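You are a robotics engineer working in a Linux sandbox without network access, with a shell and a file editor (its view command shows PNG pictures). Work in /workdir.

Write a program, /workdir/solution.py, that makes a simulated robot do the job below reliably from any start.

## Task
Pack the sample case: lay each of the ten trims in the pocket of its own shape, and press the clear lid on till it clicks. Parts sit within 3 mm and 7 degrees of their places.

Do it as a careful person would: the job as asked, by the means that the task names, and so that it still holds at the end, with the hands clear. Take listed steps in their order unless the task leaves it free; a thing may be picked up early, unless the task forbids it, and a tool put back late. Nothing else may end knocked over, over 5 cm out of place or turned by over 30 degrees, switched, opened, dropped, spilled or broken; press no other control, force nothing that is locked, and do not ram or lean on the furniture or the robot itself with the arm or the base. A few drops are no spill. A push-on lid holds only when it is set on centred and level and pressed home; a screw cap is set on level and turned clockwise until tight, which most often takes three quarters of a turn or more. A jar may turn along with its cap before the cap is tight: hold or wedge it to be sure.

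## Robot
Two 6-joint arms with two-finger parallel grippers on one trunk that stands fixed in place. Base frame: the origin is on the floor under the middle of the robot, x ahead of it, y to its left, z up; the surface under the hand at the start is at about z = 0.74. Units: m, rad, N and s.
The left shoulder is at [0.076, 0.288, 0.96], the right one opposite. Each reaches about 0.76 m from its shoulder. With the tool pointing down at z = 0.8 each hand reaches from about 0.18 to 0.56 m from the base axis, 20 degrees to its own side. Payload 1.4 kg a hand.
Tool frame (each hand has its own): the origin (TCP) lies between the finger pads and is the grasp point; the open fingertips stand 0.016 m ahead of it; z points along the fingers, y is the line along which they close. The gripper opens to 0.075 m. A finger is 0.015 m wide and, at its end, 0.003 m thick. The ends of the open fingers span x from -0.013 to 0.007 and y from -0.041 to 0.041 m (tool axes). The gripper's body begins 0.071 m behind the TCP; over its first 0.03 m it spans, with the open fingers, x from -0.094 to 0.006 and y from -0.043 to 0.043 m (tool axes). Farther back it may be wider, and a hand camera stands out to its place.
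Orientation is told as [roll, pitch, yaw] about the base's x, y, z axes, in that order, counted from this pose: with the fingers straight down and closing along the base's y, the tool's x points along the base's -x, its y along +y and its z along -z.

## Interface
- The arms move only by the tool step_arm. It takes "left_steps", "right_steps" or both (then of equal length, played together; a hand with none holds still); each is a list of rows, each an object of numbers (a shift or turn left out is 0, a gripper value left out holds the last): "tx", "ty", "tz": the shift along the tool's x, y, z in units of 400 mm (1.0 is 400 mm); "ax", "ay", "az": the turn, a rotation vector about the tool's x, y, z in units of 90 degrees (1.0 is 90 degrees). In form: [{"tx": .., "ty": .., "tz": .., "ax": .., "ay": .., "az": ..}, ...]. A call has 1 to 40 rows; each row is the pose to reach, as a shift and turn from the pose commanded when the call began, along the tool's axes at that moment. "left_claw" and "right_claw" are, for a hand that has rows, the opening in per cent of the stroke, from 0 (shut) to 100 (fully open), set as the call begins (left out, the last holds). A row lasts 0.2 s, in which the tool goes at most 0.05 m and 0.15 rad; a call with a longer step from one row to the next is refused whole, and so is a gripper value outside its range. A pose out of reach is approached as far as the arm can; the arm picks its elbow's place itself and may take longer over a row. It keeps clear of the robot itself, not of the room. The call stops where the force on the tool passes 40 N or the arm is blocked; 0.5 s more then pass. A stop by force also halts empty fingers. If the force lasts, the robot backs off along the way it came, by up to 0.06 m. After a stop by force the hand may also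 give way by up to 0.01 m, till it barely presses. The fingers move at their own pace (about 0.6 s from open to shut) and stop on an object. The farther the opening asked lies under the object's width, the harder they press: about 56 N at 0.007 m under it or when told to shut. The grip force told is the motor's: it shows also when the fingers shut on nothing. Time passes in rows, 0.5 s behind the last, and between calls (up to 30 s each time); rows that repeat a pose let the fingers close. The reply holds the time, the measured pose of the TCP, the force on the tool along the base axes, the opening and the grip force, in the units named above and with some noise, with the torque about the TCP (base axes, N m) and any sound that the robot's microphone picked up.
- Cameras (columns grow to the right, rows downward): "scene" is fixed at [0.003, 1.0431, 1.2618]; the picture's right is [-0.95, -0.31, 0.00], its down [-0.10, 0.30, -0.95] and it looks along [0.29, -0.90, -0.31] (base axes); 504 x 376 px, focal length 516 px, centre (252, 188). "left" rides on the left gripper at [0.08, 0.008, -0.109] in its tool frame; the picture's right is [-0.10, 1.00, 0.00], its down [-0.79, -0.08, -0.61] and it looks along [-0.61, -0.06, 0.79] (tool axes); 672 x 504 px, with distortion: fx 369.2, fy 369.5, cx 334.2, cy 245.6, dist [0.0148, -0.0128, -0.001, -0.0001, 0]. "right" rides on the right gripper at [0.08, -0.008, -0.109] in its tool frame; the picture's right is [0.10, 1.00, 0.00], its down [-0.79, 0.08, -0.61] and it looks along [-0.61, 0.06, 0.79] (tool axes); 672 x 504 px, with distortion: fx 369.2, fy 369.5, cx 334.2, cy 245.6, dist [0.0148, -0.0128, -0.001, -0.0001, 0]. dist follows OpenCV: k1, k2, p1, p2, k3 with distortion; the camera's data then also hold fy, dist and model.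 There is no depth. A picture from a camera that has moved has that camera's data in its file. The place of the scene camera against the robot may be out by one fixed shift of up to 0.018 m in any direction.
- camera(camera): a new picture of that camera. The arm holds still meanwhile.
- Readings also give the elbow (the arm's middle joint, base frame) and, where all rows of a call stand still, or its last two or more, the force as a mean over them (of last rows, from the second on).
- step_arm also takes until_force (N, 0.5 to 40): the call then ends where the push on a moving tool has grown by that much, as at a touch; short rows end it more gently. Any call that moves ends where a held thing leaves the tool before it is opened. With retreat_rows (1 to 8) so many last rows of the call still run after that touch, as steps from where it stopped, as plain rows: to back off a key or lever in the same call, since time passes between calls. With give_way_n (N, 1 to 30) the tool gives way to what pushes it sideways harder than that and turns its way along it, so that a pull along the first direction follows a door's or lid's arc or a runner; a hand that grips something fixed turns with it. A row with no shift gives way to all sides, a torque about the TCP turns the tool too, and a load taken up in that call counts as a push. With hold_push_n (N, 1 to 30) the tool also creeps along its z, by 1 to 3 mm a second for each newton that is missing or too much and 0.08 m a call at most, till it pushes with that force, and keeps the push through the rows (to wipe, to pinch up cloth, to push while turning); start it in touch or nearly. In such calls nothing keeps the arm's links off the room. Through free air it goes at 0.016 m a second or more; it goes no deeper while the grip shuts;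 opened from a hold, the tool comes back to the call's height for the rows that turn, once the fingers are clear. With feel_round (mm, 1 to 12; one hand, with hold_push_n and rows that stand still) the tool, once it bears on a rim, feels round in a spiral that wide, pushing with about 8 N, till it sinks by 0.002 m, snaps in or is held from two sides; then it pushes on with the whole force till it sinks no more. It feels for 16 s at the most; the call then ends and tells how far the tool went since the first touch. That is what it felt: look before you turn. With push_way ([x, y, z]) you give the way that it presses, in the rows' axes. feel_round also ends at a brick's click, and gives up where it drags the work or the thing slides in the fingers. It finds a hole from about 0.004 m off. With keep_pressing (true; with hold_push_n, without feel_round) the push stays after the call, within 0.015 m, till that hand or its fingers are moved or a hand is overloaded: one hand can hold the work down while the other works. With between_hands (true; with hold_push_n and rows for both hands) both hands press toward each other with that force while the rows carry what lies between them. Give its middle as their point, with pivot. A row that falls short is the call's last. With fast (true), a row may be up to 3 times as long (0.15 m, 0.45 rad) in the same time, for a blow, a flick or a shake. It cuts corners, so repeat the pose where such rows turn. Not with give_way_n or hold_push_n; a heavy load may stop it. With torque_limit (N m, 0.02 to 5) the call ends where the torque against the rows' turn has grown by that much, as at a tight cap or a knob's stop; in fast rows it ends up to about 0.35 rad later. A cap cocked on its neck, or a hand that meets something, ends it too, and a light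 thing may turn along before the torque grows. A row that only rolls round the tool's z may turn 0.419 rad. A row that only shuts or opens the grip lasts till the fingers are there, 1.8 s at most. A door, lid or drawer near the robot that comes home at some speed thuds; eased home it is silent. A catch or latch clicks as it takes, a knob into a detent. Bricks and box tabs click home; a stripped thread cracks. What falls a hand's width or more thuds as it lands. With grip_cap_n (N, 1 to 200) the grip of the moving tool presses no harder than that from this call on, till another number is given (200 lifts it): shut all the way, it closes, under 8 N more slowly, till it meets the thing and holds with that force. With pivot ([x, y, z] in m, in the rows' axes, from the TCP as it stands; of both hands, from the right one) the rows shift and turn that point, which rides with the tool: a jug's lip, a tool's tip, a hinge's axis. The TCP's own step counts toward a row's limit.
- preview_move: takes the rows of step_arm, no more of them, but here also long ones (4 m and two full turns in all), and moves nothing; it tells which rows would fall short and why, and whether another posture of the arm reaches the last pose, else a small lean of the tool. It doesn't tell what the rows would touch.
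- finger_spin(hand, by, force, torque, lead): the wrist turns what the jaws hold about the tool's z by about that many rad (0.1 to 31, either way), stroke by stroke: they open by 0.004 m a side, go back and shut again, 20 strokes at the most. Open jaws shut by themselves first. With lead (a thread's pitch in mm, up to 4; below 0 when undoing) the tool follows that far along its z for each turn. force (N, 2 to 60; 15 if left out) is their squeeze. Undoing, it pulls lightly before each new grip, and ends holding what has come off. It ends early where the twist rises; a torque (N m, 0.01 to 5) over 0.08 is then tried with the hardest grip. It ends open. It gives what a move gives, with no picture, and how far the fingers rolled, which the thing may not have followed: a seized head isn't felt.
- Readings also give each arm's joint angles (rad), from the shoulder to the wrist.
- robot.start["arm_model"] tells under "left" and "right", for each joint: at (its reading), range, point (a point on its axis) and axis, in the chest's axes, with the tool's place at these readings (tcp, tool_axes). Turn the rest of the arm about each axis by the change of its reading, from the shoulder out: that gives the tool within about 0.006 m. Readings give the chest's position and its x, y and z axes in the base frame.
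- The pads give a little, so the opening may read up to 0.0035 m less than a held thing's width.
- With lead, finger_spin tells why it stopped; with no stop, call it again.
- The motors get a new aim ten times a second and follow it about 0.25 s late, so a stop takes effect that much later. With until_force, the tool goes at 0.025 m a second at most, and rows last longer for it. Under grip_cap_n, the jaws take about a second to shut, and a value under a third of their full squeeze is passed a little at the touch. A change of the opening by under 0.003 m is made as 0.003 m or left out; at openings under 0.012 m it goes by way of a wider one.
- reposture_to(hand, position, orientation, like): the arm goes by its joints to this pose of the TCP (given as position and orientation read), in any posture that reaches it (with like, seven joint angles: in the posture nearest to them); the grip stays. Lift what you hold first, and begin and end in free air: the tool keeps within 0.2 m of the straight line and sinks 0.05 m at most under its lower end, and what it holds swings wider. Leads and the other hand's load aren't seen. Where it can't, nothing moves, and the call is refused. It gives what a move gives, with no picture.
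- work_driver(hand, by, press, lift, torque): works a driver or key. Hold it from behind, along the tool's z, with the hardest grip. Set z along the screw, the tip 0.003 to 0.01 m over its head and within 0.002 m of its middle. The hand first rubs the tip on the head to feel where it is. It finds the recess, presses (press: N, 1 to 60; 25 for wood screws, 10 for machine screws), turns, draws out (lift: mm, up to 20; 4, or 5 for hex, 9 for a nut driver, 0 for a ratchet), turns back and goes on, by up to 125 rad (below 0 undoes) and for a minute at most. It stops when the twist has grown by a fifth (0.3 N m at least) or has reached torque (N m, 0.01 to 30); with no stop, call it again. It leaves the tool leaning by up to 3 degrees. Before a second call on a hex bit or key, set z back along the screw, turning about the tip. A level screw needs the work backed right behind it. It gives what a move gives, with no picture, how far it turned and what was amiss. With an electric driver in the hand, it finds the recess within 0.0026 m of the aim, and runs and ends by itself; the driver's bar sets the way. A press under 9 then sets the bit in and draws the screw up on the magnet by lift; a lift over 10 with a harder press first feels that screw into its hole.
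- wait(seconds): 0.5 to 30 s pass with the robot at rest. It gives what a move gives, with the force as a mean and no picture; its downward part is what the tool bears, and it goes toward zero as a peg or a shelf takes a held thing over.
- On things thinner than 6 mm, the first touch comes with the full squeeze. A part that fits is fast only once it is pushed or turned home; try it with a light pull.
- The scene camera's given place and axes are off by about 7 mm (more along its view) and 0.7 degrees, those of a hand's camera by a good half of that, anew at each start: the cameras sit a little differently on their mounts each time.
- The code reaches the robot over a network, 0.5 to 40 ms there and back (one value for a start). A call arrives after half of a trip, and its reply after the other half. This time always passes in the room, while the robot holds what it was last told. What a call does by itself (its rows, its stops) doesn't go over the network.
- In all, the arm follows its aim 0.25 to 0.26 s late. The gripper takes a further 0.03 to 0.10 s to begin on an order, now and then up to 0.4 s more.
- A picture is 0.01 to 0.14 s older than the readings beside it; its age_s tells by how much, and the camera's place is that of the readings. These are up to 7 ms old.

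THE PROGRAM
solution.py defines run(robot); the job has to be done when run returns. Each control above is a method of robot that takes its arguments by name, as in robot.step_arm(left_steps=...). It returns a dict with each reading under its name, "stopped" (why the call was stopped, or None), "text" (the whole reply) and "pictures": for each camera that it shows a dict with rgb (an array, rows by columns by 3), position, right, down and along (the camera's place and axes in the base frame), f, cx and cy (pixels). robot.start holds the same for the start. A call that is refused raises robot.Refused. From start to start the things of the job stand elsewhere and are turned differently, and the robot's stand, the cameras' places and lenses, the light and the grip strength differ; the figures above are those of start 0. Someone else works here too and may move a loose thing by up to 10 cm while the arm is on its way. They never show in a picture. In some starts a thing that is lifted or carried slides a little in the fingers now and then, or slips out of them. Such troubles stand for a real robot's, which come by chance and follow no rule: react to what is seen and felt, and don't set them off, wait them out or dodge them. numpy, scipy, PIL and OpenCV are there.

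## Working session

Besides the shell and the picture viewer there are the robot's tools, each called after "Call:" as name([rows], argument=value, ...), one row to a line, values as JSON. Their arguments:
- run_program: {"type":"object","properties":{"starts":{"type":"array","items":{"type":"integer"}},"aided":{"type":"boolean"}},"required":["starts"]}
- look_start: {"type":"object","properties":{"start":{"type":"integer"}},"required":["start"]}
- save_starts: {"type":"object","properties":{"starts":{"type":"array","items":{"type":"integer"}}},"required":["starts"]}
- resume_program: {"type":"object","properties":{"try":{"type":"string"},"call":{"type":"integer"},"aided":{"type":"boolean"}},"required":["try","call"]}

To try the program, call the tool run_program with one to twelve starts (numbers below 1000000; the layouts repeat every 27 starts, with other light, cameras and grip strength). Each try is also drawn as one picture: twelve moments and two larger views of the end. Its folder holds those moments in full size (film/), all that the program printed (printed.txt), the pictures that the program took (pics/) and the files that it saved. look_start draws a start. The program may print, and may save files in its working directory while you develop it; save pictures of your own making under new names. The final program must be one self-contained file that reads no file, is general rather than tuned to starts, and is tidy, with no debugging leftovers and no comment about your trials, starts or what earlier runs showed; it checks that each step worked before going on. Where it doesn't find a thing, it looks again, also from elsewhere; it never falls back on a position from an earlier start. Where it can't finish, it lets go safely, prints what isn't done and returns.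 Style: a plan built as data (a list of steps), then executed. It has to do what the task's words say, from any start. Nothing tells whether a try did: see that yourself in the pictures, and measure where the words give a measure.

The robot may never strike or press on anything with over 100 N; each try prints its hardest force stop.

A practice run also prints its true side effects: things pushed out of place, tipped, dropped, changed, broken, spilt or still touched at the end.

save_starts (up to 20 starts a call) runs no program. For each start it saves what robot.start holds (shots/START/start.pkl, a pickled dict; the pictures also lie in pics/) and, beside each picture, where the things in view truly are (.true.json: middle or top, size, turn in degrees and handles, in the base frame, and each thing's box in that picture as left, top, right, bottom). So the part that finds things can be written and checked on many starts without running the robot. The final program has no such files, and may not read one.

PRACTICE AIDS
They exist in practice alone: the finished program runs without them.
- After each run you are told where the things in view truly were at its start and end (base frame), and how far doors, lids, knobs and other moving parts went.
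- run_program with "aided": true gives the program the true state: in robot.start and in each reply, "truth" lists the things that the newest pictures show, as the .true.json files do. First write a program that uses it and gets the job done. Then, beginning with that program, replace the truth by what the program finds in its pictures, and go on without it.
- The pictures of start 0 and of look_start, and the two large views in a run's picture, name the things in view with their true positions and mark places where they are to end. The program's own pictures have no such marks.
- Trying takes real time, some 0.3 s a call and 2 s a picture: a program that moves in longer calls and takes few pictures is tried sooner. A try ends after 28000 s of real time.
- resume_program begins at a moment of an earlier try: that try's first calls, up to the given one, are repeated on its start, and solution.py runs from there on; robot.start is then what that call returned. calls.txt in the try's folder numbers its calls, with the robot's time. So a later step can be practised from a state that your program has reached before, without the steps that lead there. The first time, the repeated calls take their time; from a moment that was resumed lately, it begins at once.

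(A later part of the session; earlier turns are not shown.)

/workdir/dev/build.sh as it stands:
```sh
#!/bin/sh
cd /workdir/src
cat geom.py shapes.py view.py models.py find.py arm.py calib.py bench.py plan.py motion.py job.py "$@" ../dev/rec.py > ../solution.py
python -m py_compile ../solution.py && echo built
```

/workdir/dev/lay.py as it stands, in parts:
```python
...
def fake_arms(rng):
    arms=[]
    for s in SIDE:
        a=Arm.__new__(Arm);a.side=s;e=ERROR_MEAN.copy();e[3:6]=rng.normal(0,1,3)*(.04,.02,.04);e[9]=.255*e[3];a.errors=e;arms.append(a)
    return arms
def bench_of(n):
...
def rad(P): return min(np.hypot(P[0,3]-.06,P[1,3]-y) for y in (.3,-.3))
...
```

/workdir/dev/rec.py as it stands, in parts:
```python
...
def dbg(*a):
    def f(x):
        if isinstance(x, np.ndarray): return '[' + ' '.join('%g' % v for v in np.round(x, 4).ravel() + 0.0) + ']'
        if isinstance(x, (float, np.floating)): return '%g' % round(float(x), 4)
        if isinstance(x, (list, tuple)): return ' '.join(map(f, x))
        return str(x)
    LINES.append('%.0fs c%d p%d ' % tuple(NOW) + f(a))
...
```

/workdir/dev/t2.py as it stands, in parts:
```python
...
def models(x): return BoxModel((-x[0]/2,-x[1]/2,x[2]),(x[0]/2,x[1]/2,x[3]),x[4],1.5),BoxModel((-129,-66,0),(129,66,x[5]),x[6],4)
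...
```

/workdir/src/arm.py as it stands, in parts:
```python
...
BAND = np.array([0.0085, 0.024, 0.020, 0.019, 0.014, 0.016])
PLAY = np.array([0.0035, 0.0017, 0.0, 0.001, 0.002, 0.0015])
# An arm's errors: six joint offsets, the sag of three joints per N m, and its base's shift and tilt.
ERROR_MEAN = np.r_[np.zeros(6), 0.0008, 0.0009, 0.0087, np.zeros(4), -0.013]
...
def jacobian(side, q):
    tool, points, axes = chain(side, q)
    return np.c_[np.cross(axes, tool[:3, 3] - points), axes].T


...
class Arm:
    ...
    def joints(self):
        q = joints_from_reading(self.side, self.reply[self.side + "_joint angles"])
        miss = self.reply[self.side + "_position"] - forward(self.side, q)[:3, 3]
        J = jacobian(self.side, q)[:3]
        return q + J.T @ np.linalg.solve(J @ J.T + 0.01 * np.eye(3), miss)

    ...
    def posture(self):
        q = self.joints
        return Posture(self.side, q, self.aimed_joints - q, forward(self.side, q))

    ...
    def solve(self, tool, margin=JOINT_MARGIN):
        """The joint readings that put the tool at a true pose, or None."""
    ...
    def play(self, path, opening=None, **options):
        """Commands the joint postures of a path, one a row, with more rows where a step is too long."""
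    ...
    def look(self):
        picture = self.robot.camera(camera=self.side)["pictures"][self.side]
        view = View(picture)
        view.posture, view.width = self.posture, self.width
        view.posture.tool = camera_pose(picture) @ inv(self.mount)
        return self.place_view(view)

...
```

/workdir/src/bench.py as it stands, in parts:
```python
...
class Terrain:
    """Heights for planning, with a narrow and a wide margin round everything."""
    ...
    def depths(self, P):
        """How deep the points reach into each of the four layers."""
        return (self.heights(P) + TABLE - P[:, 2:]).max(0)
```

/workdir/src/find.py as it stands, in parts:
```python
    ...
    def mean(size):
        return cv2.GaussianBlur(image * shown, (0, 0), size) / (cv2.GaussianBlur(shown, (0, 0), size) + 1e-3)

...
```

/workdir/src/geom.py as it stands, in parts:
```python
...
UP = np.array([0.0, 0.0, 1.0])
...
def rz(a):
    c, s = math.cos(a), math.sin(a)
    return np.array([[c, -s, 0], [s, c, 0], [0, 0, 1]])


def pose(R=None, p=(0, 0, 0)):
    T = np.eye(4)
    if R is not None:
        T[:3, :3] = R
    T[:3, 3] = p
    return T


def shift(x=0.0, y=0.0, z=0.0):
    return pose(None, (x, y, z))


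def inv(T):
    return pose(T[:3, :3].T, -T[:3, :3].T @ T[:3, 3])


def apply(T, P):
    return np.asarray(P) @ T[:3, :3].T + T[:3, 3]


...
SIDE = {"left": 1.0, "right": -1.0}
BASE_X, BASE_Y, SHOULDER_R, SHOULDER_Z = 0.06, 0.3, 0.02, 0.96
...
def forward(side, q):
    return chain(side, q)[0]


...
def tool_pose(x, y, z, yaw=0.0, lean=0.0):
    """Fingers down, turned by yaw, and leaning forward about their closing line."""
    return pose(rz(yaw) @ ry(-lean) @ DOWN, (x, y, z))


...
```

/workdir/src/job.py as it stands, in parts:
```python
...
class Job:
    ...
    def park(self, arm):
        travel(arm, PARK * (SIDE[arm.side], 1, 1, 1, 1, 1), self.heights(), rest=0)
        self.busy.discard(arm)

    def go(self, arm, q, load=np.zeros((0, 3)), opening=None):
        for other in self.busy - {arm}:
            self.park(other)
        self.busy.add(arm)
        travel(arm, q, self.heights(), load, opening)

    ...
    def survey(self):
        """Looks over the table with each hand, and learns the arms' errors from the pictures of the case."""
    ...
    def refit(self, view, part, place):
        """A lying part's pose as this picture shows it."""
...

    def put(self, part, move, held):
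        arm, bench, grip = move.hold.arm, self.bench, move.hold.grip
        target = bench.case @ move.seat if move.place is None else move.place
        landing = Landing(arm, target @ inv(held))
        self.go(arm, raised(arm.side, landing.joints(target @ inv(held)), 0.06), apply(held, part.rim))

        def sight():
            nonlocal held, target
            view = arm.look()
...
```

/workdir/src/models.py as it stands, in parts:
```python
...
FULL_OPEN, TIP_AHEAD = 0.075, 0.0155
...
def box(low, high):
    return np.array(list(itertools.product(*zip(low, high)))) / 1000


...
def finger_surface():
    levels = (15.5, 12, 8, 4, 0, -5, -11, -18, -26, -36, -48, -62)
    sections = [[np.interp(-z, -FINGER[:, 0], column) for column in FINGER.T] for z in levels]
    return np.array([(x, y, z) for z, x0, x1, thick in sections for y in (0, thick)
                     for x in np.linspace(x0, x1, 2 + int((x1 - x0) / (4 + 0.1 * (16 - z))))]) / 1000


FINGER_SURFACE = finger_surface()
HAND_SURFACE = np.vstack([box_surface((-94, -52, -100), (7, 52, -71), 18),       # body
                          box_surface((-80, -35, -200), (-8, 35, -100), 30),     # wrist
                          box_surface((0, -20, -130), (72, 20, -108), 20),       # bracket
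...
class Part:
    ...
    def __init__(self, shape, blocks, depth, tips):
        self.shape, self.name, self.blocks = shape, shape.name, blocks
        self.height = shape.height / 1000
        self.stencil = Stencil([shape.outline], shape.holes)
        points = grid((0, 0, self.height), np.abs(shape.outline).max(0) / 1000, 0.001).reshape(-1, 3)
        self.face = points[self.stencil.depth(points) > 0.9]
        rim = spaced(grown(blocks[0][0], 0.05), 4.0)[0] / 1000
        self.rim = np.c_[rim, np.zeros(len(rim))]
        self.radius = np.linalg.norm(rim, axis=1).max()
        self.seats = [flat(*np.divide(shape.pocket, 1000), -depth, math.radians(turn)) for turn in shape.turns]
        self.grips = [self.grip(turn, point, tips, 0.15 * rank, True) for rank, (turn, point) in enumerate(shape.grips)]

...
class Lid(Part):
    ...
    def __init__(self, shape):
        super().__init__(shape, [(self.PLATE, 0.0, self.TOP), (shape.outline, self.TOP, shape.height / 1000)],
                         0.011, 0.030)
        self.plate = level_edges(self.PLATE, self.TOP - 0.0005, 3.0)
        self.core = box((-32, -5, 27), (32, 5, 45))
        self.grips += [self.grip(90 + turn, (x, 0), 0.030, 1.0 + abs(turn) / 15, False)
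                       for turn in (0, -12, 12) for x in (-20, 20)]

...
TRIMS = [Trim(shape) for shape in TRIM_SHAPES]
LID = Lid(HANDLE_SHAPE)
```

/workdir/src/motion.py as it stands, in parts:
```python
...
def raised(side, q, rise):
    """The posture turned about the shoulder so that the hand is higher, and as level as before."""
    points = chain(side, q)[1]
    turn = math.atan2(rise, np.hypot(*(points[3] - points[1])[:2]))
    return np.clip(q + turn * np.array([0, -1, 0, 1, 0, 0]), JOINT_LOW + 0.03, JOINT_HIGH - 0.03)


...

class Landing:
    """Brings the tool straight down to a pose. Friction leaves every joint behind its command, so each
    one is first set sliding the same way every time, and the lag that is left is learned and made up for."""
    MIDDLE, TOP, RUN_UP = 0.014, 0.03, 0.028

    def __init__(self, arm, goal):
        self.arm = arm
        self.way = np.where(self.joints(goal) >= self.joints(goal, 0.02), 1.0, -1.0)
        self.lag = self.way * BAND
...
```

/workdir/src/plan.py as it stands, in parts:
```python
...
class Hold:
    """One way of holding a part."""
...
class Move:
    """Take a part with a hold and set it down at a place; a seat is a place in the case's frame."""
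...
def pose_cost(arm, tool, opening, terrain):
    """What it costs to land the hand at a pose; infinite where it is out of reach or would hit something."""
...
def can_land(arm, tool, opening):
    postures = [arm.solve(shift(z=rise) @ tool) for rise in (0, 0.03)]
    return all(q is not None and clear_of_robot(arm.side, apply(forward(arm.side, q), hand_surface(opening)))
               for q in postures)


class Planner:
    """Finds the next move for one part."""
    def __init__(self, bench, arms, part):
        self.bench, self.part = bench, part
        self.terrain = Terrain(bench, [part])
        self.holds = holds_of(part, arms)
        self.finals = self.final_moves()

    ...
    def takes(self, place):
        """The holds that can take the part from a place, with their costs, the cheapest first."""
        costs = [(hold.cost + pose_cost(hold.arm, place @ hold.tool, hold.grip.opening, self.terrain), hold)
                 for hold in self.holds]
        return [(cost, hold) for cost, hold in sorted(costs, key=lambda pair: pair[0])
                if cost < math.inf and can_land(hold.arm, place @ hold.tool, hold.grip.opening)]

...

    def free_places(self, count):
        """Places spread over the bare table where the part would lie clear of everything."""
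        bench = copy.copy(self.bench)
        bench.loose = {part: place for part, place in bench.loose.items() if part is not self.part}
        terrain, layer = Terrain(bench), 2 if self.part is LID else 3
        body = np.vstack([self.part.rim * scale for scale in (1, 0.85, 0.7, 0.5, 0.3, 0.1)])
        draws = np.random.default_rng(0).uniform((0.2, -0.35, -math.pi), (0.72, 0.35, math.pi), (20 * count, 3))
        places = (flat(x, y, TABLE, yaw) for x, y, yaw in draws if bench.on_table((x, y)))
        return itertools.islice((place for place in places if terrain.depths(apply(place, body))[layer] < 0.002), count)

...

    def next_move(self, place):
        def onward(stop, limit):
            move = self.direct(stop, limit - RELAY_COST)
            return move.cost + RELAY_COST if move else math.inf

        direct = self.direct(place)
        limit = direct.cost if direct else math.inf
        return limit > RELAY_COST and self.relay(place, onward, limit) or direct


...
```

View /workdir/out/layouts.png

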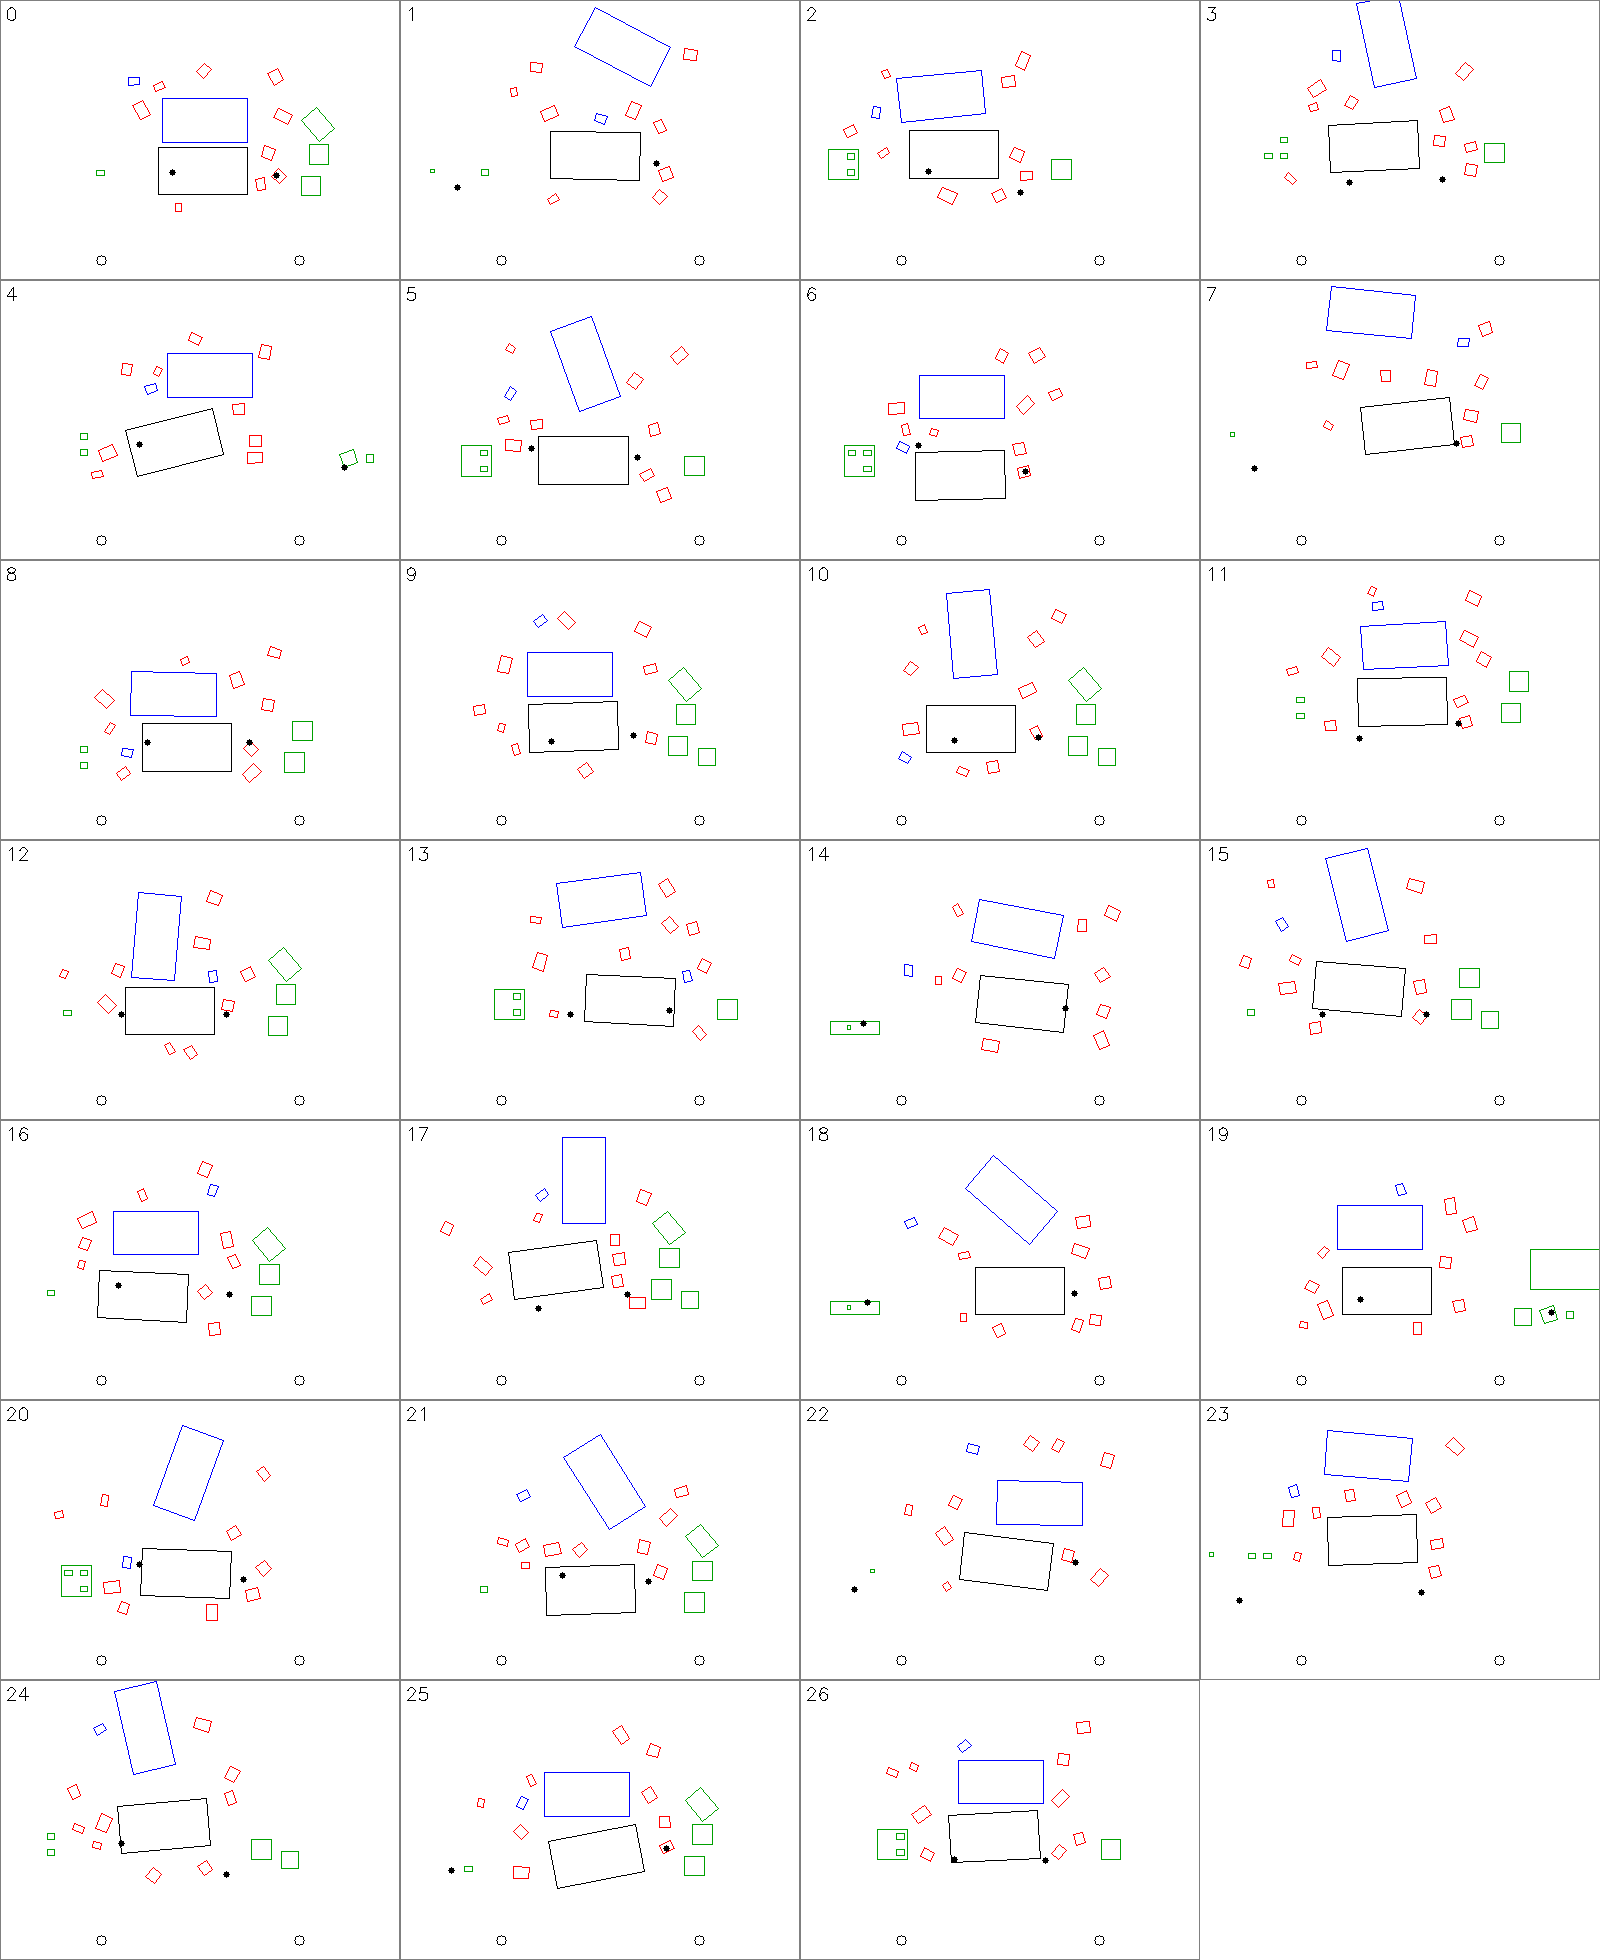

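```bash
cd /workdir; python - <<'E'
def sub(f,a,b):
    s=open(f).read(); assert s.count(a)==1,(f,a,s.count(a)); open(f,'w').write(s.replace(a,b))
sub('src/models.py','0.011, 0.030)','0.009, 0.030)')
sub('src/plan.py','''    def next_move(self, place):''','''    def presses(self, place, arm, way):
        """Ways of setting the shut fingertips on the part so as to pull it in a direction."""
        part, own = self.part, way @ place[:3, :3]
        if part is LID:
            spot = own * np.min((part.PLATE.max(0) / 1000 - 0.02) / np.maximum(np.abs(own[:2]), 1e-6)) + UP * part.TOP
        else:
            spot = part.rim.mean(0) + UP * part.height
            spot -= own * 0.35 * np.max((spot - part.rim) @ own)
        x, y, _ = spot = apply(place, spot)
        radial = math.atan2(y - BASE_Y * SIDE[arm.side], x - BASE_X)
        for lean, roll in itertools.product(np.radians([20, 32, 40, 46, 51]), np.radians([0, -60, 60, -85, 85, -105, 105])):
            R = tool_pose(0, 0, 0, radial, lean) @ pose(rz(roll))
            tip = apply(R, (0, 0, TIP_AHEAD))
            tip[2] = apply(R, TIPS)[:, 2].min()
            yield Hold(arm, None, lean, inv(place) @ shift(*spot - tip) @ R, lean ** 2)

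    def drag(self, place, limit=math.inf):
        """The cheapest way to pull the part along the table to where it can be taken."""
        terrain, best = self.bare_terrain(), None
        for arm, turn in itertools.product(self.arms, np.radians([0, -25, 25, -50, 50, -75, 75])):
            way = rz(math.atan2(BASE_Y * SIDE[arm.side] - place[1, 3], BASE_X - place[0, 3]) + turn)[:, 0]
            holds = [(hold.cost + pose_cost(arm, place @ hold.tool, 0.0, terrain), hold) for hold in self.presses(place, arm, way)]
            holds = [(cost, hold) for cost, hold in sorted(holds, key=lambda pair: pair[0])
                     if cost < limit and can_land(arm, place @ hold.tool, 0.0)][:4]
            for step in range(1, 16):
                stop = shift(*way * 0.01 * step) @ place
                holds = [(cost, hold) for cost, hold in holds if arm.solve(stop @ hold.tool) is not None
                         and pose_cost(arm, stop @ hold.tool, 0.0, terrain) < math.inf]
                if not holds or terrain.depths(apply(stop, self.part.body))[2 if step > 1 else 0] > 0.002:
                    break
                cost, hold = holds[0]
                cost += 0.03 * step + 0.3 * turn ** 2
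                if step % 3 == 0 and cost < limit:
                    cost += min([take for take, _ in self.takes(stop)] + [math.inf])
                    if cost < limit:
                        best, limit = Move(hold, cost, place=stop), cost
        return best

    def next_move(self, place):''')
sub('src/plan.py','''        bench = copy.copy(self.bench)
        bench.loose = {part: place for part, place in bench.loose.items() if part is not self.part}
        terrain, layer = Terrain(bench), 2 if self.part is LID else 3
        body = np.vstack([self.part.rim * scale for scale in (1, 0.85, 0.7, 0.5, 0.3, 0.1)])
''','''        bench, body = self.bench, self.part.body
        terrain, layer = self.bare_terrain(), 2 if self.part is LID else 3
''')
sub('src/plan.py','''    def free_places(self''','''    def bare_terrain(self):
        bench = copy.copy(self.bench)
        bench.loose = {part: place for part, place in bench.loose.items() if part is not self.part}
        return Terrain(bench)

    def free_places(self''')
sub('src/plan.py','self.bench, self.part = bench, part','self.bench, self.arms, self.part = bench, arms, part')
sub('src/models.py','''        self.radius =''','''        self.body = np.vstack([self.rim * scale for scale in (1, 0.85, 0.7, 0.5, 0.3, 0.1)])
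        self.radius =''')
sub('src/models.py','''FINGER_SURFACE = finger_surface()
''','''FINGER_SURFACE = finger_surface()
TIPS = box((-5, -2.6, 15.5), (6, 2.6, 15.5))
''')
sub('src/arm.py','''# An arm's errors''','''STIFFNESS = np.array([80.0, 80.0, 80.0, 10.0, 10.0, 10.0])
# An arm's errors''')
sub('src/motion.py','''class Landing:''','''def pressing(side, q, force):
    """How far the commands must lie beyond a posture for the fingertips to press down with a force."""
    tips = forward(side, q)[:3, 2] * TIP_AHEAD
    return jacobian(side, q).T @ np.r_[-force * UP, np.cross(tips, -force * UP)] / STIFFNESS


class Landing:''')
E
cat >> dev/lay.py <<'E'
E
cat > dev/lay2.py <<'E'
from lay import *
for n,name in ((4,'wedge'),(11,'strap slider'),(11,'bell'),(15,'strap hook'),(16,'ladder'),(22,'round ring'),(23,'strap hook'),(24,'strap hook'),(25,'strap hook'),(7,'lid'),(1,'lid'),(3,'lid')):
    b=bench_of(n);arms=fake_arms(np.random.default_rng(n));p=[p for p in TRIMS+[LID] if p.name.startswith(name)][0]
    for q in TRIMS:
        if p is LID or rad(b.loose[q])<rad(b.loose[p]): del b.loose[q]
    for nolid in (0,1):
        t0=time.time();m=Planner(b,arms,p).drag(b.loose[p])
        if m: print(n,name,'nolid'*nolid,m.hold.arm.side,np.degrees(m.hold.lean),m.hold.arm.solve(b.loose[p]@m.hold.tool),(m.place-b.loose[p])[:2,3],'%.2f %.1fs'%(m.cost,time.time()-t0));break
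        print(n,name,'none')
        if p is LID: break
        b.loose.pop(LID,None)
E
export OMP_NUM_THREADS=1; python dev/lay2.py
```

```text
4 wedge  left 40.0 [-0.365  1.297 -0.706 -1.275 -0.052  1.707] [0.016 0.089] 2.95 1.5s
11 strap slider  left 46.0 [-0.276  1.307 -0.632 -1.491 -0.084  1.734] [-0.052  0.141] 2.48 1.0s
11 bell  left 51.0 [-0.232  1.519 -1.024 -1.401 -0.085  1.741] [-0.111  0.101] 3.51 0.9s
15 strap hook  right 51.0 [ 0.296  1.383 -0.72  -1.546  0.052 -1.819] [-0.14  -0.054] 1.95 3.6s
16 ladder  right 51.0 [ 0.347  1.301 -0.542 -1.704  0.02  -1.777] [-0.09   0.002] 2.44 3.3s
22 round ring  right 46.0 [ 0.23   1.336 -0.693 -1.433  0.03  -1.716] [-0.023 -0.055] 4.43 10.4s
23 strap hook  right 46.0 [ 0.269  1.301 -0.617 -1.406 -0.057  1.867] [-0.147 -0.03 ] 1.37 10.6s
24 strap hook  right 51.0 [ 0.339  1.422 -0.803 -1.516  0.068 -1.78 ] [-0.15   0.002] 2.52 4.1s
25 strap hook  right 46.0 [ 0.28   1.359 -0.741 -1.342  0.066 -1.809] [-0.084 -0.086] 1.70 6.4s
7 lid  left 40.0 [-0.223  1.23  -0.613 -1.327 -0.058  1.786] [-0.143  0.044] 1.76 1.8s
1 lid  right 32.0 [ 0.417  1.108 -0.459 -1.166 -0.053  1.75 ] [-0.141 -0.051] 1.24 8.3s
3 lid  left 40.0 [-0.433  1.105 -0.355 -1.54   0.11  -1.773] [-0.104  0.108] 1.79 4.3s
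```

```bash
cd /workdir; python - <<'E'
def sub(f,a,b):
    s=open(f).read(); assert s.count(a)==1,(f,a,s.count(a)); open(f,'w').write(s.replace(a,b))
sub('src/job.py','''    def put(self, part, move, held):''','''    def drag(self, part, move):
        arm, bench, planned, tool = move.hold.arm, self.bench, self.bench.loose[part], move.hold.tool
        landing = Landing(arm, planned @ tool)
        self.go(arm, raised(arm.side, landing.joints(planned @ tool), 0.075), opening=FULL_OPEN)
        place = bench.loose[part] = self.refit(arm.look(), part, planned)
        landing.go(shift(z=0.012) @ place @ tool, opening=0.02)
        place = bench.loose[part] = self.refit(arm.look(), part, place)
        landing.go(place @ tool, opening=0.0)
        def tell(what):
            q = arm.joints
            w = np.r_[arm.reply.get(arm.side + '_mean force', arm.reply[arm.side + '_contact_force']), arm.reply[arm.side + '_torque']]
            dbg('  ', what, 'tip', np.round(apply(arm.tool, (0, 0, TIP_AHEAD)) * 1e3, 1), 'F', w[:3], 'tau', np.round(-jacobian(arm.side, q).T @ w, 2), 'lag', np.round(arm.posture.lag * 1e3))
        tell('down')
        pull = (move.place - planned)[:3, 3]
        path = np.array([landing.joints(shift(*pull * s) @ place @ tool) for s in np.linspace(0, 1, int(np.linalg.norm(pull) / 0.006))])
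        for F in (2, 4):
            arm.play([path[0] + landing.lag * 0 + pressing(arm.side, path[0], F * k) for k in (.7, 1, 1, 1)])
            tell('press %g' % F)
        arm.look()
        lag = BAND * np.clip((path[-1] - path[0]) / 0.05, -1, 1)
        rows = [q + lag + pressing(arm.side, q, 4) for q in path]
        for part_rows in np.array_split(rows, 3):
            arm.play(list(part_rows))
            tell('pull')
            arm.look()
        arm.play([path[-1] + pressing(arm.side, path[-1], F) for F in (3, 1.5, 0)])
        tell('ease')
        arm.play([raised(arm.side, path[-1], rise) for rise in (0.02, 0.04, 0.06, 0.08, 0.08, 0.08)])
        arm.play([arm.aimed_joints], FULL_OPEN)
        bench.loose[part] = self.refit(arm.look(), part, move.place)

    def put(self, part, move, held):''')
E
cat > /tmp/p6.py <<'E'

def run(robot):
    job = Job(robot)
    job.survey()
    bench = job.bench
    reach = lambda part: min(np.hypot(job.bench.loose[part][0, 3] - BASE_X, job.bench.loose[part][1, 3] - y) for y in (BASE_Y, -BASE_Y))
    for part in sorted(bench.loose, key=reach)[-3:]:
        move = Planner(bench, job.arms.values(), part).drag(bench.loose[part])
        if move is None:
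            dbg('no drag', part.name, reach(part)); continue
        dbg('DRAG', part.name, reach(part), move.hold.arm.side, round(math.degrees(move.hold.lean)), (move.place - bench.loose[part])[:2, 3], move.cost)
        try:
            job.drag(part, move)
        except Setback as e:
            dbg('SETBACK', e)
    for arm in list(job.busy):
        job.park(arm)
E
dev/build.sh /tmp/p6.py
```

```text
built
```

Call:
run_program(starts=[24,7,16,11])

```text
start 24: the program ran to its end; ended at 230 s after 171 calls; force stops 0; side effects: none; picture: runs/016_start24/film.png
truly, at the start (base frame, m): sample case middle [0.406, 0.109, 0.75], turned -85.0 degrees; strap buckle middle [0.414, 0.291, 0.746], turned 67.0 degrees; round ring middle [0.256, 0.14, 0.745], turned 139.0 degrees; wedge cord lock middle [0.491, -0.093, 0.746], turned 110.0 degrees; strap slider middle [0.699, 0.303, 0.745], turned 121.0 degrees; triangle ring middle [0.279, -0.016, 0.745], turned 33.0 degrees; oval cord lock middle [0.398, 0.369, 0.746], turned 69.0 degrees; strap hook middle [0.713, -0.008, 0.745], turned -17.0 degrees; half-round ring middle [0.509, 0.381, 0.745], turned 25.0 degrees; ladder lock middle [0.562, -0.098, 0.745], turned 61.0 degrees; bell cord end middle [0.347, 0.312, 0.747], turned 168.0 degrees; sample case lid middle [0.702, 0.167, 0.764], turned 13.0 degrees; drum hood middle [0.335, -0.187, 0.75], turned -90.0 degrees; blue toggle button middle [0.374, 0.451, 0.759], turned -90.0 degrees; red toggle button middle [0.326, 0.451, 0.759], turned -90.0 degrees; floor disc middle [0.302, -0.273, 0.745], turned -90.0 degrees
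truly, at the end (base frame, m): sample case middle [0.406, 0.109, 0.75], turned -85.0 degrees; strap buckle middle [0.414, 0.291, 0.746], turned 67.0 degrees; round ring middle [0.256, 0.14, 0.745], turned 139.0 degrees; wedge cord lock middle [0.491, -0.093, 0.746], turned 110.0 degrees; strap slider middle [0.549, 0.297, 0.745], turned 109.0 degrees; triangle ring middle [0.279, -0.016, 0.745], turned 33.0 degrees; oval cord lock middle [0.398, 0.369, 0.746], turned 69.0 degrees; strap hook middle [0.565, -0.009, 0.745], turned -23.0 degrees; half-round ring middle [0.509, 0.381, 0.745], turned 25.0 degrees; ladder lock middle [0.562, -0.098, 0.745], turned 61.0 degrees; bell cord end middle [0.347, 0.312, 0.747], turned 168.0 degrees; sample case lid middle [0.665, 0.177, 0.764], turned 13.0 degrees; green toggle button middle [0.326, 0.499, 0.759], turned -90.0 degrees; red toggle button middle [0.326, 0.451, 0.759], turned -90.0 degrees; catch cup middle [0.33, -0.6, 0.758], turned -90.0 degrees; yellow toggle button middle [0.374, 0.499, 0.759], turned -90.0 degrees

start 7: the program ran to its end; ended at 233 s after 175 calls; force stops 0; side effects: none; picture: runs/016_start7/film.png
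truly, at the start (base frame, m): sample case middle [0.406, -0.023, 0.75], turned -84.0 degrees; strap buckle middle [0.575, 0.179, 0.746], turned 69.0 degrees; round ring middle [0.7, -0.26, 0.745], turned -73.0 degrees; wedge cord lock middle [0.54, -0.247, 0.746], turned 63.0 degrees; strap slider middle [0.659, -0.192, 0.745], turned 86.0 degrees; triangle ring middle [0.359, -0.202, 0.745], turned -79.0 degrees; oval cord lock middle [0.591, 0.267, 0.746], turned 93.0 degrees; strap hook middle [0.551, -0.095, 0.745], turned 80.0 degrees; half-round ring middle [0.557, 0.043, 0.745], turned 2.0 degrees; ladder lock middle [0.437, -0.216, 0.745], turned -11.0 degrees; bell cord end middle [0.407, 0.217, 0.747], turned -33.0 degrees; sample case lid middle [0.749, 0.087, 0.764], turned -96.0 degrees; drum hood middle [0.385, -0.337, 0.75], turned -90.0 degrees; toggle spring middle [0.38, 0.436, 0.753], turned -90.0 degrees; toggle spring middle [0.38, 0.472, 0.753], turned -90.0 degrees; toggle spring middle [0.38, 0.508, 0.753], turned -90.0 degrees
truly, at the end (base frame, m): sample case middle [0.406, -0.023, 0.75], turned -84.0 degrees; strap buckle middle [0.575, 0.179, 0.746], turned 69.0 degrees; round ring middle [0.594, -0.228, 0.745], turned -84.0 degrees; wedge cord lock middle [0.54, -0.247, 0.746], turned 63.0 degrees; strap slider middle [0.55, -0.167, 0.745], turned 104.0 degrees; triangle ring middle [0.359, -0.202, 0.745], turned -79.0 degrees; oval cord lock middle [0.591, 0.267, 0.746], turned 93.0 degrees; strap hook middle [0.551, -0.095, 0.745], turned 80.0 degrees; half-round ring middle [0.557, 0.043, 0.745], turned 2.0 degrees; ladder lock middle [0.437, -0.216, 0.745], turned -11.0 degrees; bell cord end middle [0.407, 0.217, 0.747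], turned -33.0 degrees; sample case lid middle [0.748, 0.087, 0.764], turned -96.0 degrees; rotor middle [0.358, -0.501, 0.747], turned -70.0 degrees; small thumb nut middle [0.358, -0.565, 0.747], turned -90.0 degrees; floor disc middle [0.352, -0.423, 0.745], turned -90.0 degrees; green toggle button middle [0.376, 0.349, 0.759], turned -90.0 degrees

start 16: the program ran to its end; ended at 200 s after 148 calls; force stops 0; side effects: none; picture: runs/016_start16/film.png
truly, at the start (base frame, m): sample case middle [0.314, 0.172, 0.75], turned -93.0 degrees; strap buckle middle [0.545, 0.342, 0.746], turned 24.0 degrees; round ring middle [0.215, -0.044, 0.745], turned 95.0 degrees; wedge cord lock middle [0.42, -0.103, 0.746], turned 114.0 degrees; strap slider middle [0.635, -0.038, 0.745], turned -19.0 degrees; triangle ring middle [0.327, -0.015, 0.745], turned 131.0 degrees; oval cord lock middle [0.621, 0.174, 0.746], turned 24.0 degrees; strap hook middle [0.485, -0.082, 0.745], turned 100.0 degrees; half-round ring middle [0.473, 0.349, 0.745], turned 159.0 degrees; ladder lock middle [0.699, -0.015, 0.745], turned -111.0 degrees; bell cord end middle [0.41, 0.36, 0.747], turned -106.0 degrees; sample case lid middle [0.506, 0.133, 0.764], turned -90.0 degrees; drum hood middle [0.285, -0.187, 0.75], turned -90.0 degrees; baffle ring middle [0.38, -0.21, 0.749], turned -90.0 degrees; separator drum middle [0.471, -0.208, 0.776], turned -140.0 degrees; blue toggle button middle [0.324, 0.451, 0.759], turned -90.0 degrees
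truly, at the end (base frame, m): sample case middle [0.314, 0.172, 0.75], turned -93.0 degrees; strap buckle middle [0.545, 0.342, 0.746], turned 24.0 degrees; round ring middle [0.215, -0.044, 0.745], turned 95.0 degrees; wedge cord lock middle [0.42, -0.103, 0.746], turned 114.0 degrees; strap slider middle [0.498, -0.04, 0.745], turned -13.0 degrees; triangle ring middle [0.327, -0.015, 0.745], turned 131.0 degrees; oval cord lock middle [0.61, 0.195, 0.746], turned 24.0 degrees; strap hook middle [0.485, -0.082, 0.745], turned 100.0 degrees; half-round ring middle [0.473, 0.349, 0.745], turned 159.0 degrees; ladder lock middle [0.699, -0.015, 0.745], turned -111.0 degrees; bell cord end middle [0.41, 0.36, 0.747], turned -106.0 degrees; sample case lid middle [0.506, 0.133, 0.764], turned -90.0 degrees; green toggle button middle [0.276, 0.499, 0.759], turned -90.0 degrees; red toggle button middle [0.276, 0.451, 0.759], turned -90.0 degrees; yellow toggle button middle [0.324, 0.499, 0.759], turned -90.0 degrees; blue toggle button middle [0.324, 0.451, 0.759], turned -90.0 degrees

start 11: the program ran to its end; ended at 134 s after 84 calls; force stops 0; side effects: none; picture: runs/016_start11/film.png
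truly, at the start (base frame, m): sample case middle [0.419, -0.008, 0.75], turned -89.0 degrees; strap buckle middle [0.554, 0.209, 0.746], turned 141.0 degrees; round ring middle [0.547, -0.255, 0.745], turned -117.0 degrees; wedge cord lock middle [0.42, -0.185, 0.746], turned -156.0 degrees; strap slider middle [0.709, 0.067, 0.745], turned 95.0 degrees; triangle ring middle [0.358, -0.2, 0.745], turned -74.0 degrees; oval cord lock middle [0.512, 0.327, 0.746], turned 109.0 degrees; strap hook middle [0.61, -0.21, 0.745], turned 152.0 degrees; half-round ring middle [0.346, 0.21, 0.745], turned -86.0 degrees; ladder lock middle [0.732, -0.222, 0.745], turned -24.0 degrees; bell cord end middle [0.754, 0.084, 0.747], turned 64.0 degrees; sample case lid middle [0.588, -0.014, 0.764], turned -87.0 degrees; drum hood middle [0.385, -0.337, 0.75], turned -90.0 degrees; baffle ring middle [0.48, -0.36, 0.749], turned -90.0 degrees; red toggle button middle [0.376, 0.301, 0.759], turned -90.0 degrees; blue toggle button middle [0.424, 0.301, 0.759], turned -90.0 degrees
truly, at the end (base frame, m): sample case middle [0.419, -0.008, 0.75], turned -89.0 degrees; strap buckle middle [0.554, 0.209, 0.746], turned 141.0 degrees; round ring middle [0.547, -0.255, 0.745], turned -117.0 degrees; wedge cord lock middle [0.42, -0.185, 0.746], turned -156.0 degrees; strap slider middle [0.709, 0.067, 0.745], turned 95.0 degrees; triangle ring middle [0.358, -0.2, 0.745], turned -74.0 degrees; oval cord lock middle [0.512, 0.327, 0.746], turned 109.0 degrees; strap hook middle [0.61, -0.21, 0.745], turned 152.0 degrees; half-round ring middle [0.346, 0.21, 0.745], turned -86.0 degrees; ladder lock middle [0.732, -0.222, 0.745], turned -24.0 degrees; bell cord end middle [0.754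, 0.084, 0.747], turned 64.0 degrees; sample case lid middle [0.588, -0.014, 0.764], turned -87.0 degrees; spring holder middle [0.38, 0.49, 0.744], turned -90.0 degrees; rotor middle [0.358, -0.501, 0.747], turned -70.0 degrees; small thumb nut middle [0.358, -0.565, 0.747], turned -90.0 degrees; green toggle button middle [0.376, 0.349, 0.759], turned -90.0 degrees
```

```bash
cd /workdir; for n in 24 7 16 11; do echo == $n; grep -c found runs/016_start$n/dbg.txt; grep -v -e found -e landed -e calib runs/016_start$n/dbg.txt | cut -d' ' -f3- | cut -c1-150; cat runs/016_start$n/printed.txt | tail -5; done
```

```text
== 24
12
p24 DRAG strap slider 0.6403 left 32 [-0.15 -0.0007] 0.9678
p25   refit strap slider 0.97 0.97 1 [0.1 0.2 0.7 -1.7 0.5 2.2]
p26   refit strap slider 0.93 0.92 0.76 [0 0.2 -0.8 -5.1 -4.4 -0.4]
p26    down tip [705.2 302 751.4] F [-0.02 0.51 1.25] tau [-0.31 0.72 0.42 0.13 -0.03 -0.02] lag [-7 30 10 -17 6 9]
p26    press 2 tip [704.6 303.4 750.9] F [1.15 0.01 1.14] tau [-0.05 0.94 0.77 0.39 0 -0.1] lag [0 14 12 18 1 -8]
p26    press 4 tip [704.2 302.8 750.1] F [1.44 -0.03 2.5] tau [-0.04 1.81 1.34 0.62 0.1 -0.19] lag [1 28 21 47 8 -13]
p27    pull tip [657.2 298.9 747.8] F [4.9 -0.8 3.2] tau [0.45 2.79 2.77 1.41 0.14 -0.23] lag [8 -6 43 48 8 -18]
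p28    pull tip [606 298.6 748.4] F [4.3 -0.6 3] tau [0.31 2.37 2.52 1.23 0.17 -0.23] lag [8 -6 38 45 10 -17]
p29    pull tip [554.9 297.5 749.1] F [2.9 -0.4 1.7] tau [0.15 1.32 1.59 0.76 0.08 -0.17] lag [10 -5 31 46 11 -18]
p30    ease tip [555.5 297.7 749.8] F [-0.5 -1 -0.9] tau [0.44 -0.48 -0.44 -0.18 0.14 -0.01] lag [5 -4 -3 8 2 -1]
p31   refit strap slider 0.98 0.98 1 [-3.6 2.6 0.9 1.3 -7.9 -220.9]
p31 DRAG lid 0.6555 left 20 [-0.0587 0.0123] 1.1671
p32   refit lid 0.66 0.66 0.95 [1 1.6 -0.9 12.6 1.6 8.4]
p33   refit lid 0.73 0.73 0.8 [-0.3 0.2 -0.3 -5.4 -0.2 -0.3]
p33    down tip [595.8 187.4 766.4] F [-0.13 0.47 1.05] tau [-0.19 0.49 0.22 -0.01 -0.08 0.05] lag [-8 27 19 -21 11 8]
p33    press 2 tip [596.6 188.9 766.6] F [-0.23 -0.08 1.98] tau [0.05 1 0.53 0.08 -0.07 0] lag [-1 11 16 6 -7 -3]
p33    press 4 tip [596.2 188.7 765.9] F [1.67 -0.67 4.25] tau [0.13 2.47 1.76 0.6 -0.14 0.08] lag [-1 24 21 20 -14 0]
p34    pull tip [588.1 189 765.5] F [5.5 -2.5 1.8] tau [0.69 2.02 2.57 1.53 0.12 0.23] lag [-1 -7 45 51 -11 9]
p35    pull tip [568.6 194.9 765.5] F [5.3 -0.9 2.8] tau [-0.09 2.34 2.69 1.43 -0.12 0.26] lag [-4 -8 44 49 -10 12]
p36    pull tip [549 200.8 765.9] F [6.1 -0.5 2.8] tau [-0.4 2.39 2.97 1.57 -0.24 0.26] lag [-7 -9 46 42 -10 16]
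p37    ease tip [549.4 200.6 766.1] F [0.9 -0.7 0.1] tau [0.28 0.29 0.46 0.3 0.09 0.05] lag [-6 -8 12 37 5 7]
p38   refit lid 0.58 0.58 0.89 [17.5 -3.4 0.9 15.8 -6.1 12.5]
p38 SETBACK the lid is not where it was
p38 DRAG strap hook 0.7152 right 51 [-0.15 0.0025] 2.5102
p39   refit strap hook 0.82 0.82 0.98 [-0.2 1.1 0.2 -1 10.5 -7.7]
p40   refit strap hook 0.68 0.68 0.69 [-0.3 0.8 0.1 8.8 2.8 0.4]
p40    down tip [718.3 -9.7 755.4] F [-5.86 -2.53 2.01] tau [-0.13 0.1 -0.69 -0.55 -0.33 -0.15] lag [5 31 -20 -18 -8 -7]
p40    press 2 tip [716.1 -9.9 752.9] F [-2.7 -1.01 2.25] tau [-0.14 1.06 0.35 0.11 -0.21 -0.01] lag [-1 16 7 38 -5 10]
p40    press 4 tip [715.4 -9.5 751.6] F [1.06 0.63 2.65] tau [-0.12 2.09 1.45 0.72 -0.11 0.12] lag [-2 32 19 76 -10 14]
p41    pull tip [670.3 -16 751.5] F [5.6 0.7 1.5] tau [1.15 2.03 2.19 1.05 0.37 0.2] lag [12 2 36 73 -14 12]
p42    pull tip [620.7 -14.7 750.3] F [4.9 0.6 1.5] tau [1.04 1.83 2.09 0.96 0.34 0.17] lag [12 -3 42 67 -12 11]
p43    pull tip [568.9 -14 750] F [3.3 0.2 1.2] tau [0.82 1.26 1.47 0.66 0.23 0.14] lag [11 -4 31 76 -10 10]
p44    ease tip [569.5 -13.4 750.6] F [-0.4 -1.3 0.1] tau [0.57 -0.11 -0.28 -0.09 0.17 0.01] lag [3 -9 -5 16 12 13]
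p45   refit strap hook 0.82 0.82 0.8 [2.7 -1.1 -0.4 -1.6 13.4 -116.1]
== 7
12
p26 DRAG strap slider 0.6099 right 32 [-0.116 0.0308] 0.7653
p27   refit strap slider 0.86 0.86 1 [-0.9 2.2 0 2.6 -5.8 17.3]
p28   refit strap slider 0.89 0.89 0.84 [1.3 0.7 -0.2 5.3 -6.5 4.3]
p28    down tip [662 -194.1 752.8] F [0.28 -0.4 1.57] tau [0.23 0.93 0.6 0.24 0.09 -0.06] lag [8 29 10 -12 -12 -18]
p28    press 2 tip [660.7 -193.5 752.4] F [-0.98 -0.35 1.1] tau [0.1 0.45 0.06 -0.04 0.13 -0.02] lag [-1 18 1 30 10 -2]
p28    press 4 tip [660.6 -195.8 751.6] F [0.9 0.12 2.79] tau [0.05 1.82 1.32 0.6 0.15 -0.09] lag [1 32 10 58 15 -7]
p29    pull tip [626.1 -190.7 749.9] F [4.6 0.8 2.6] tau [0.04 2.3 2.5 1.26 0.06 -0.26] lag [15 -3 34 55 13 -31]
p30    pull tip [586.1 -180.1 749.8] F [4.6 0.1 2.2] tau [0.51 1.97 2.33 1.16 0.19 -0.21] lag [13 -4 33 47 16 -27]
p31    pull tip [547.6 -168.9 749.6] F [4 1.4 1.8] tau [-0.17 1.66 2.17 1.06 -0.03 -0.23] lag [12 -7 35 43 20 -28]
p32    ease tip [548 -168.8 750.3] F [-0.6 -1.3 -0.2] tau [0.59 -0.26 -0.43 -0.2 0.21 0.09] lag [4 -6 -2 10 15 -2]
p33   refit strap slider 0.95 0.95 1 [-6.1 -5.2 1 -1.1 -9 334.5]
p33 DRAG round ring 0.642 right 46 [-0.1116 0.044] 1.8032
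p34   refit round ring 0.83 0.83 0.84 [-0.9 -0.6 -0.3 -4.6 -6.4 23.6]
p35   refit round ring 0.75 0.67 1 [0.7 0.6 -0.2 3 -3.9 1.5]
p35    down tip [705.1 -261.7 753.5] F [-1.04 -0.26 1.59] tau [0.09 0.74 0.25 0 0 -0.02] lag [6 32 11 -24 -12 -14]
p35    press 2 tip [701.9 -262.6 751.2] F [-2.16 0.1 0.72] tau [-0.17 0.14 -0.27 -0.2 -0.09 0.01] lag [-1 16 11 9 0 1]
p35    press 4 tip [698.6 -261.8 747.8] F [0.75 0.17 2.47] tau [-0.06 1.62 1.11 0.47 -0.03 0.04] lag [-2 31 17 33 0 1]
p36    pull tip [667 -255.8 747.6] F [5.1 -0.6 2.3] tau [0.53 2.28 2.49 1.28 0.12 -0.09] lag [13 -1 31 55 -2 -15]
p37    pull tip [630.9 -241.5 747.6] F [3.9 -0.6 1.6] tau [0.55 1.57 1.88 0.94 0.15 -0.07] lag [14 -6 38 50 0 -16]
p38    pull tip [593.6 -226.6 748.9] F [3.5 -0.1 1.9] tau [0.28 1.61 1.89 0.92 0.07 -0.04] lag [13 -5 35 49 2 -17]
p39    ease tip [594.2 -226.5 749.4] F [-1.2 -1 -0.4] tau [0.47 -0.45 -0.63 -0.31 0.17 -0.02] lag [5 -7 -2 5 13 -3]
p40   refit round ring 0.88 0.88 1 [2.7 -12.7 0.3 -3.5 -8.8 -138.5]
p40 DRAG lid 0.725 left 46 [-0.0573 0.0177] 2.7792
p41   refit lid 0.94 0.94 0.78 [-0.1 6.3 -1.5 -1.1 -7.7 -7.7]
p42   refit lid 0.89 0.89 0.65 [0.8 -1.1 0 -4.5 7.6 0.8]
p42    down tip [703.4 100.5 766.7] F [-5.37 2.67 1.69] tau [-0.59 -0.11 -1.05 -0.75 -0.31 -0.1] lag [-6 26 -10 -32 13 14]
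p42    press 2 tip [702.5 100.8 766.9] F [1.2 -0.18 1.62] tau [-0.11 1.25 0.95 0.45 -0.03 0.07] lag [1 19 9 31 -8 10]
p42    press 4 tip [702.2 101.9 766] F [2.1 -0.87 3.39] tau [0.15 2.62 1.97 0.95 -0.03 0.16] lag [0 36 17 66 -12 16]
p43    pull tip [691.3 104 765.6] F [5.4 -1.4 2.4] tau [-0.15 2.62 2.59 1.35 0.07 0.18] lag [-1 0 44 74 -10 17]
p44    pull tip [656.1 119.3 741.8] F [5.8 -1.8 -0.3] tau [0.02 1.12 1.9 1 0.13 0.18] lag [-3 -15 22 41 -9 13]
p45    pull tip [635.6 127.7 741.9] F [4.6 -1.1 -0.7] tau [-0.15 0.56 1.34 0.66 0.05 0.16] lag [-7 -20 29 33 -7 15]
p46    ease tip [635.7 126.2 742.2] F [1.5 -1 -1.6] tau [0.35 -0.6 0 -0.01 0.25 0.01] lag [-4 -26 -9 -16 5 1]
p47   refit lid 0.07 0.04 0.74 [17 -16.3 0 -1.4 13.6 1441]
p47 SETBACK the lid is not where it was
== 16
11
p26 DRAG oval cord lock 0.5748 left 20 [-0.0138 0.0266] 0.9684
p27   refit oval cord lock 0.99 0.99 1 [-1.4 1.7 -0.2 -1.2 -2.3 -6.2]
p28   refit oval cord lock 0.94 0.94 0.87 [0.5 0.1 -0.7 0.5 -2.6 -9.2]
p28    down tip [620.7 172.8 753.8] F [0.38 -0.51 1.74] tau [0.21 0.98 0.65 0.21 0.16 -0.08] lag [8 30 13 -14 -10 -14]
p28    press 2 tip [620.9 173 754.3] F [2.54 -0.46 1.6] tau [-0.05 1.32 1.31 0.67 0.09 -0.14] lag [0 17 5 19 9 -7]
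p28    press 4 tip [620.9 174.6 753.4] F [1.37 -0.38 3.69] tau [0.04 2.27 1.64 0.64 0.19 -0.11] lag [-1 31 11 41 19 -10]
p29    pull tip [618.9 177.1 753.9] F [5.9 -2.7 2.7] tau [0.75 2.57 2.85 1.55 0.29 -0.31] lag [13 3 34 37 18 -24]
p30    pull tip [614 186.2 753.7] F [4.1 -2 3.4] tau [0.6 2.6 2.48 1.22 0.33 -0.27] lag [10 3 31 40 25 -21]
p31    pull tip [610.3 194.1 753.2] F [4.3 -1.4 2.4] tau [0.28 2.03 2.18 1.11 0.15 -0.24] lag [12 -1 38 37 28 -20]
p32    ease tip [610.5 194.6 753.4] F [-0.8 -0.7 2] tau [0.45 0.95 0.41 0.06 0.23 0] lag [3 -3 1 20 11 2]
p33   refit oval cord lock 0.96 0.96 1 [-0.8 -4.4 0.1 4.2 -4.2 -9.5]
p33 DRAG strap slider 0.6306 right 32 [-0.15 0.0004] 1.0424
p34   refit strap slider 0.99 0.99 1 [-3.2 2.4 0.3 7.1 -1.6 18.9]
p35   refit strap slider 0.94 0.94 0.73 [-0.2 -0.4 -0.1 -11.2 -0.8 3.2]
p35    down tip [640.9 -37.3 752] F [0.29 -0.25 1.63] tau [0.18 0.94 0.56 0.18 0.09 -0.07] lag [3 30 8 -6 -10 -8]
p35    press 2 tip [640.3 -37.8 752.1] F [1.57 0.55 1.13] tau [0.11 0.98 0.89 0.46 0.04 -0.07] lag [-2 13 13 22 10 -2]
p35    press 4 tip [640.7 -38.5 750.6] F [2.3 1.61 5.51] tau [-0.32 3.85 2.83 1.28 0.04 -0.22] lag [0 27 18 60 15 -6]
p36    pull tip [601 -42.7 750.6] F [4.1 2.4 2.5] tau [-0.24 2.34 2.47 1.28 -0.01 -0.29] lag [12 -4 39 62 14 -24]
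p37    pull tip [549.4 -43.9 750.7] F [3.3 1.5 3.1] tau [0.16 2.35 2.34 1.15 0.15 -0.2] lag [14 -7 39 57 21 -23]
p38    pull tip [496.9 -42.2 751.3] F [1.6 0.7 4.4] tau [0.08 2.47 2 0.95 0.21 -0.2] lag [14 -9 43 45 20 -23]
p39    ease tip [497.4 -42.7 751.8] F [0 -0.4 1] tau [0.21 0.44 0.21 0.09 0.11 0.03] lag [7 -8 3 15 15 3]
p40   refit strap slider 0.98 0.98 1 [-17.4 -0.1 0.6 0.9 -1.4 131.9]
p40 no drag ladder lock 0.7004
== 11
11
p26 no drag ladder lock 0.6746
p26 no drag strap slider 0.6898
p26 no drag bell cord end 0.7268
```

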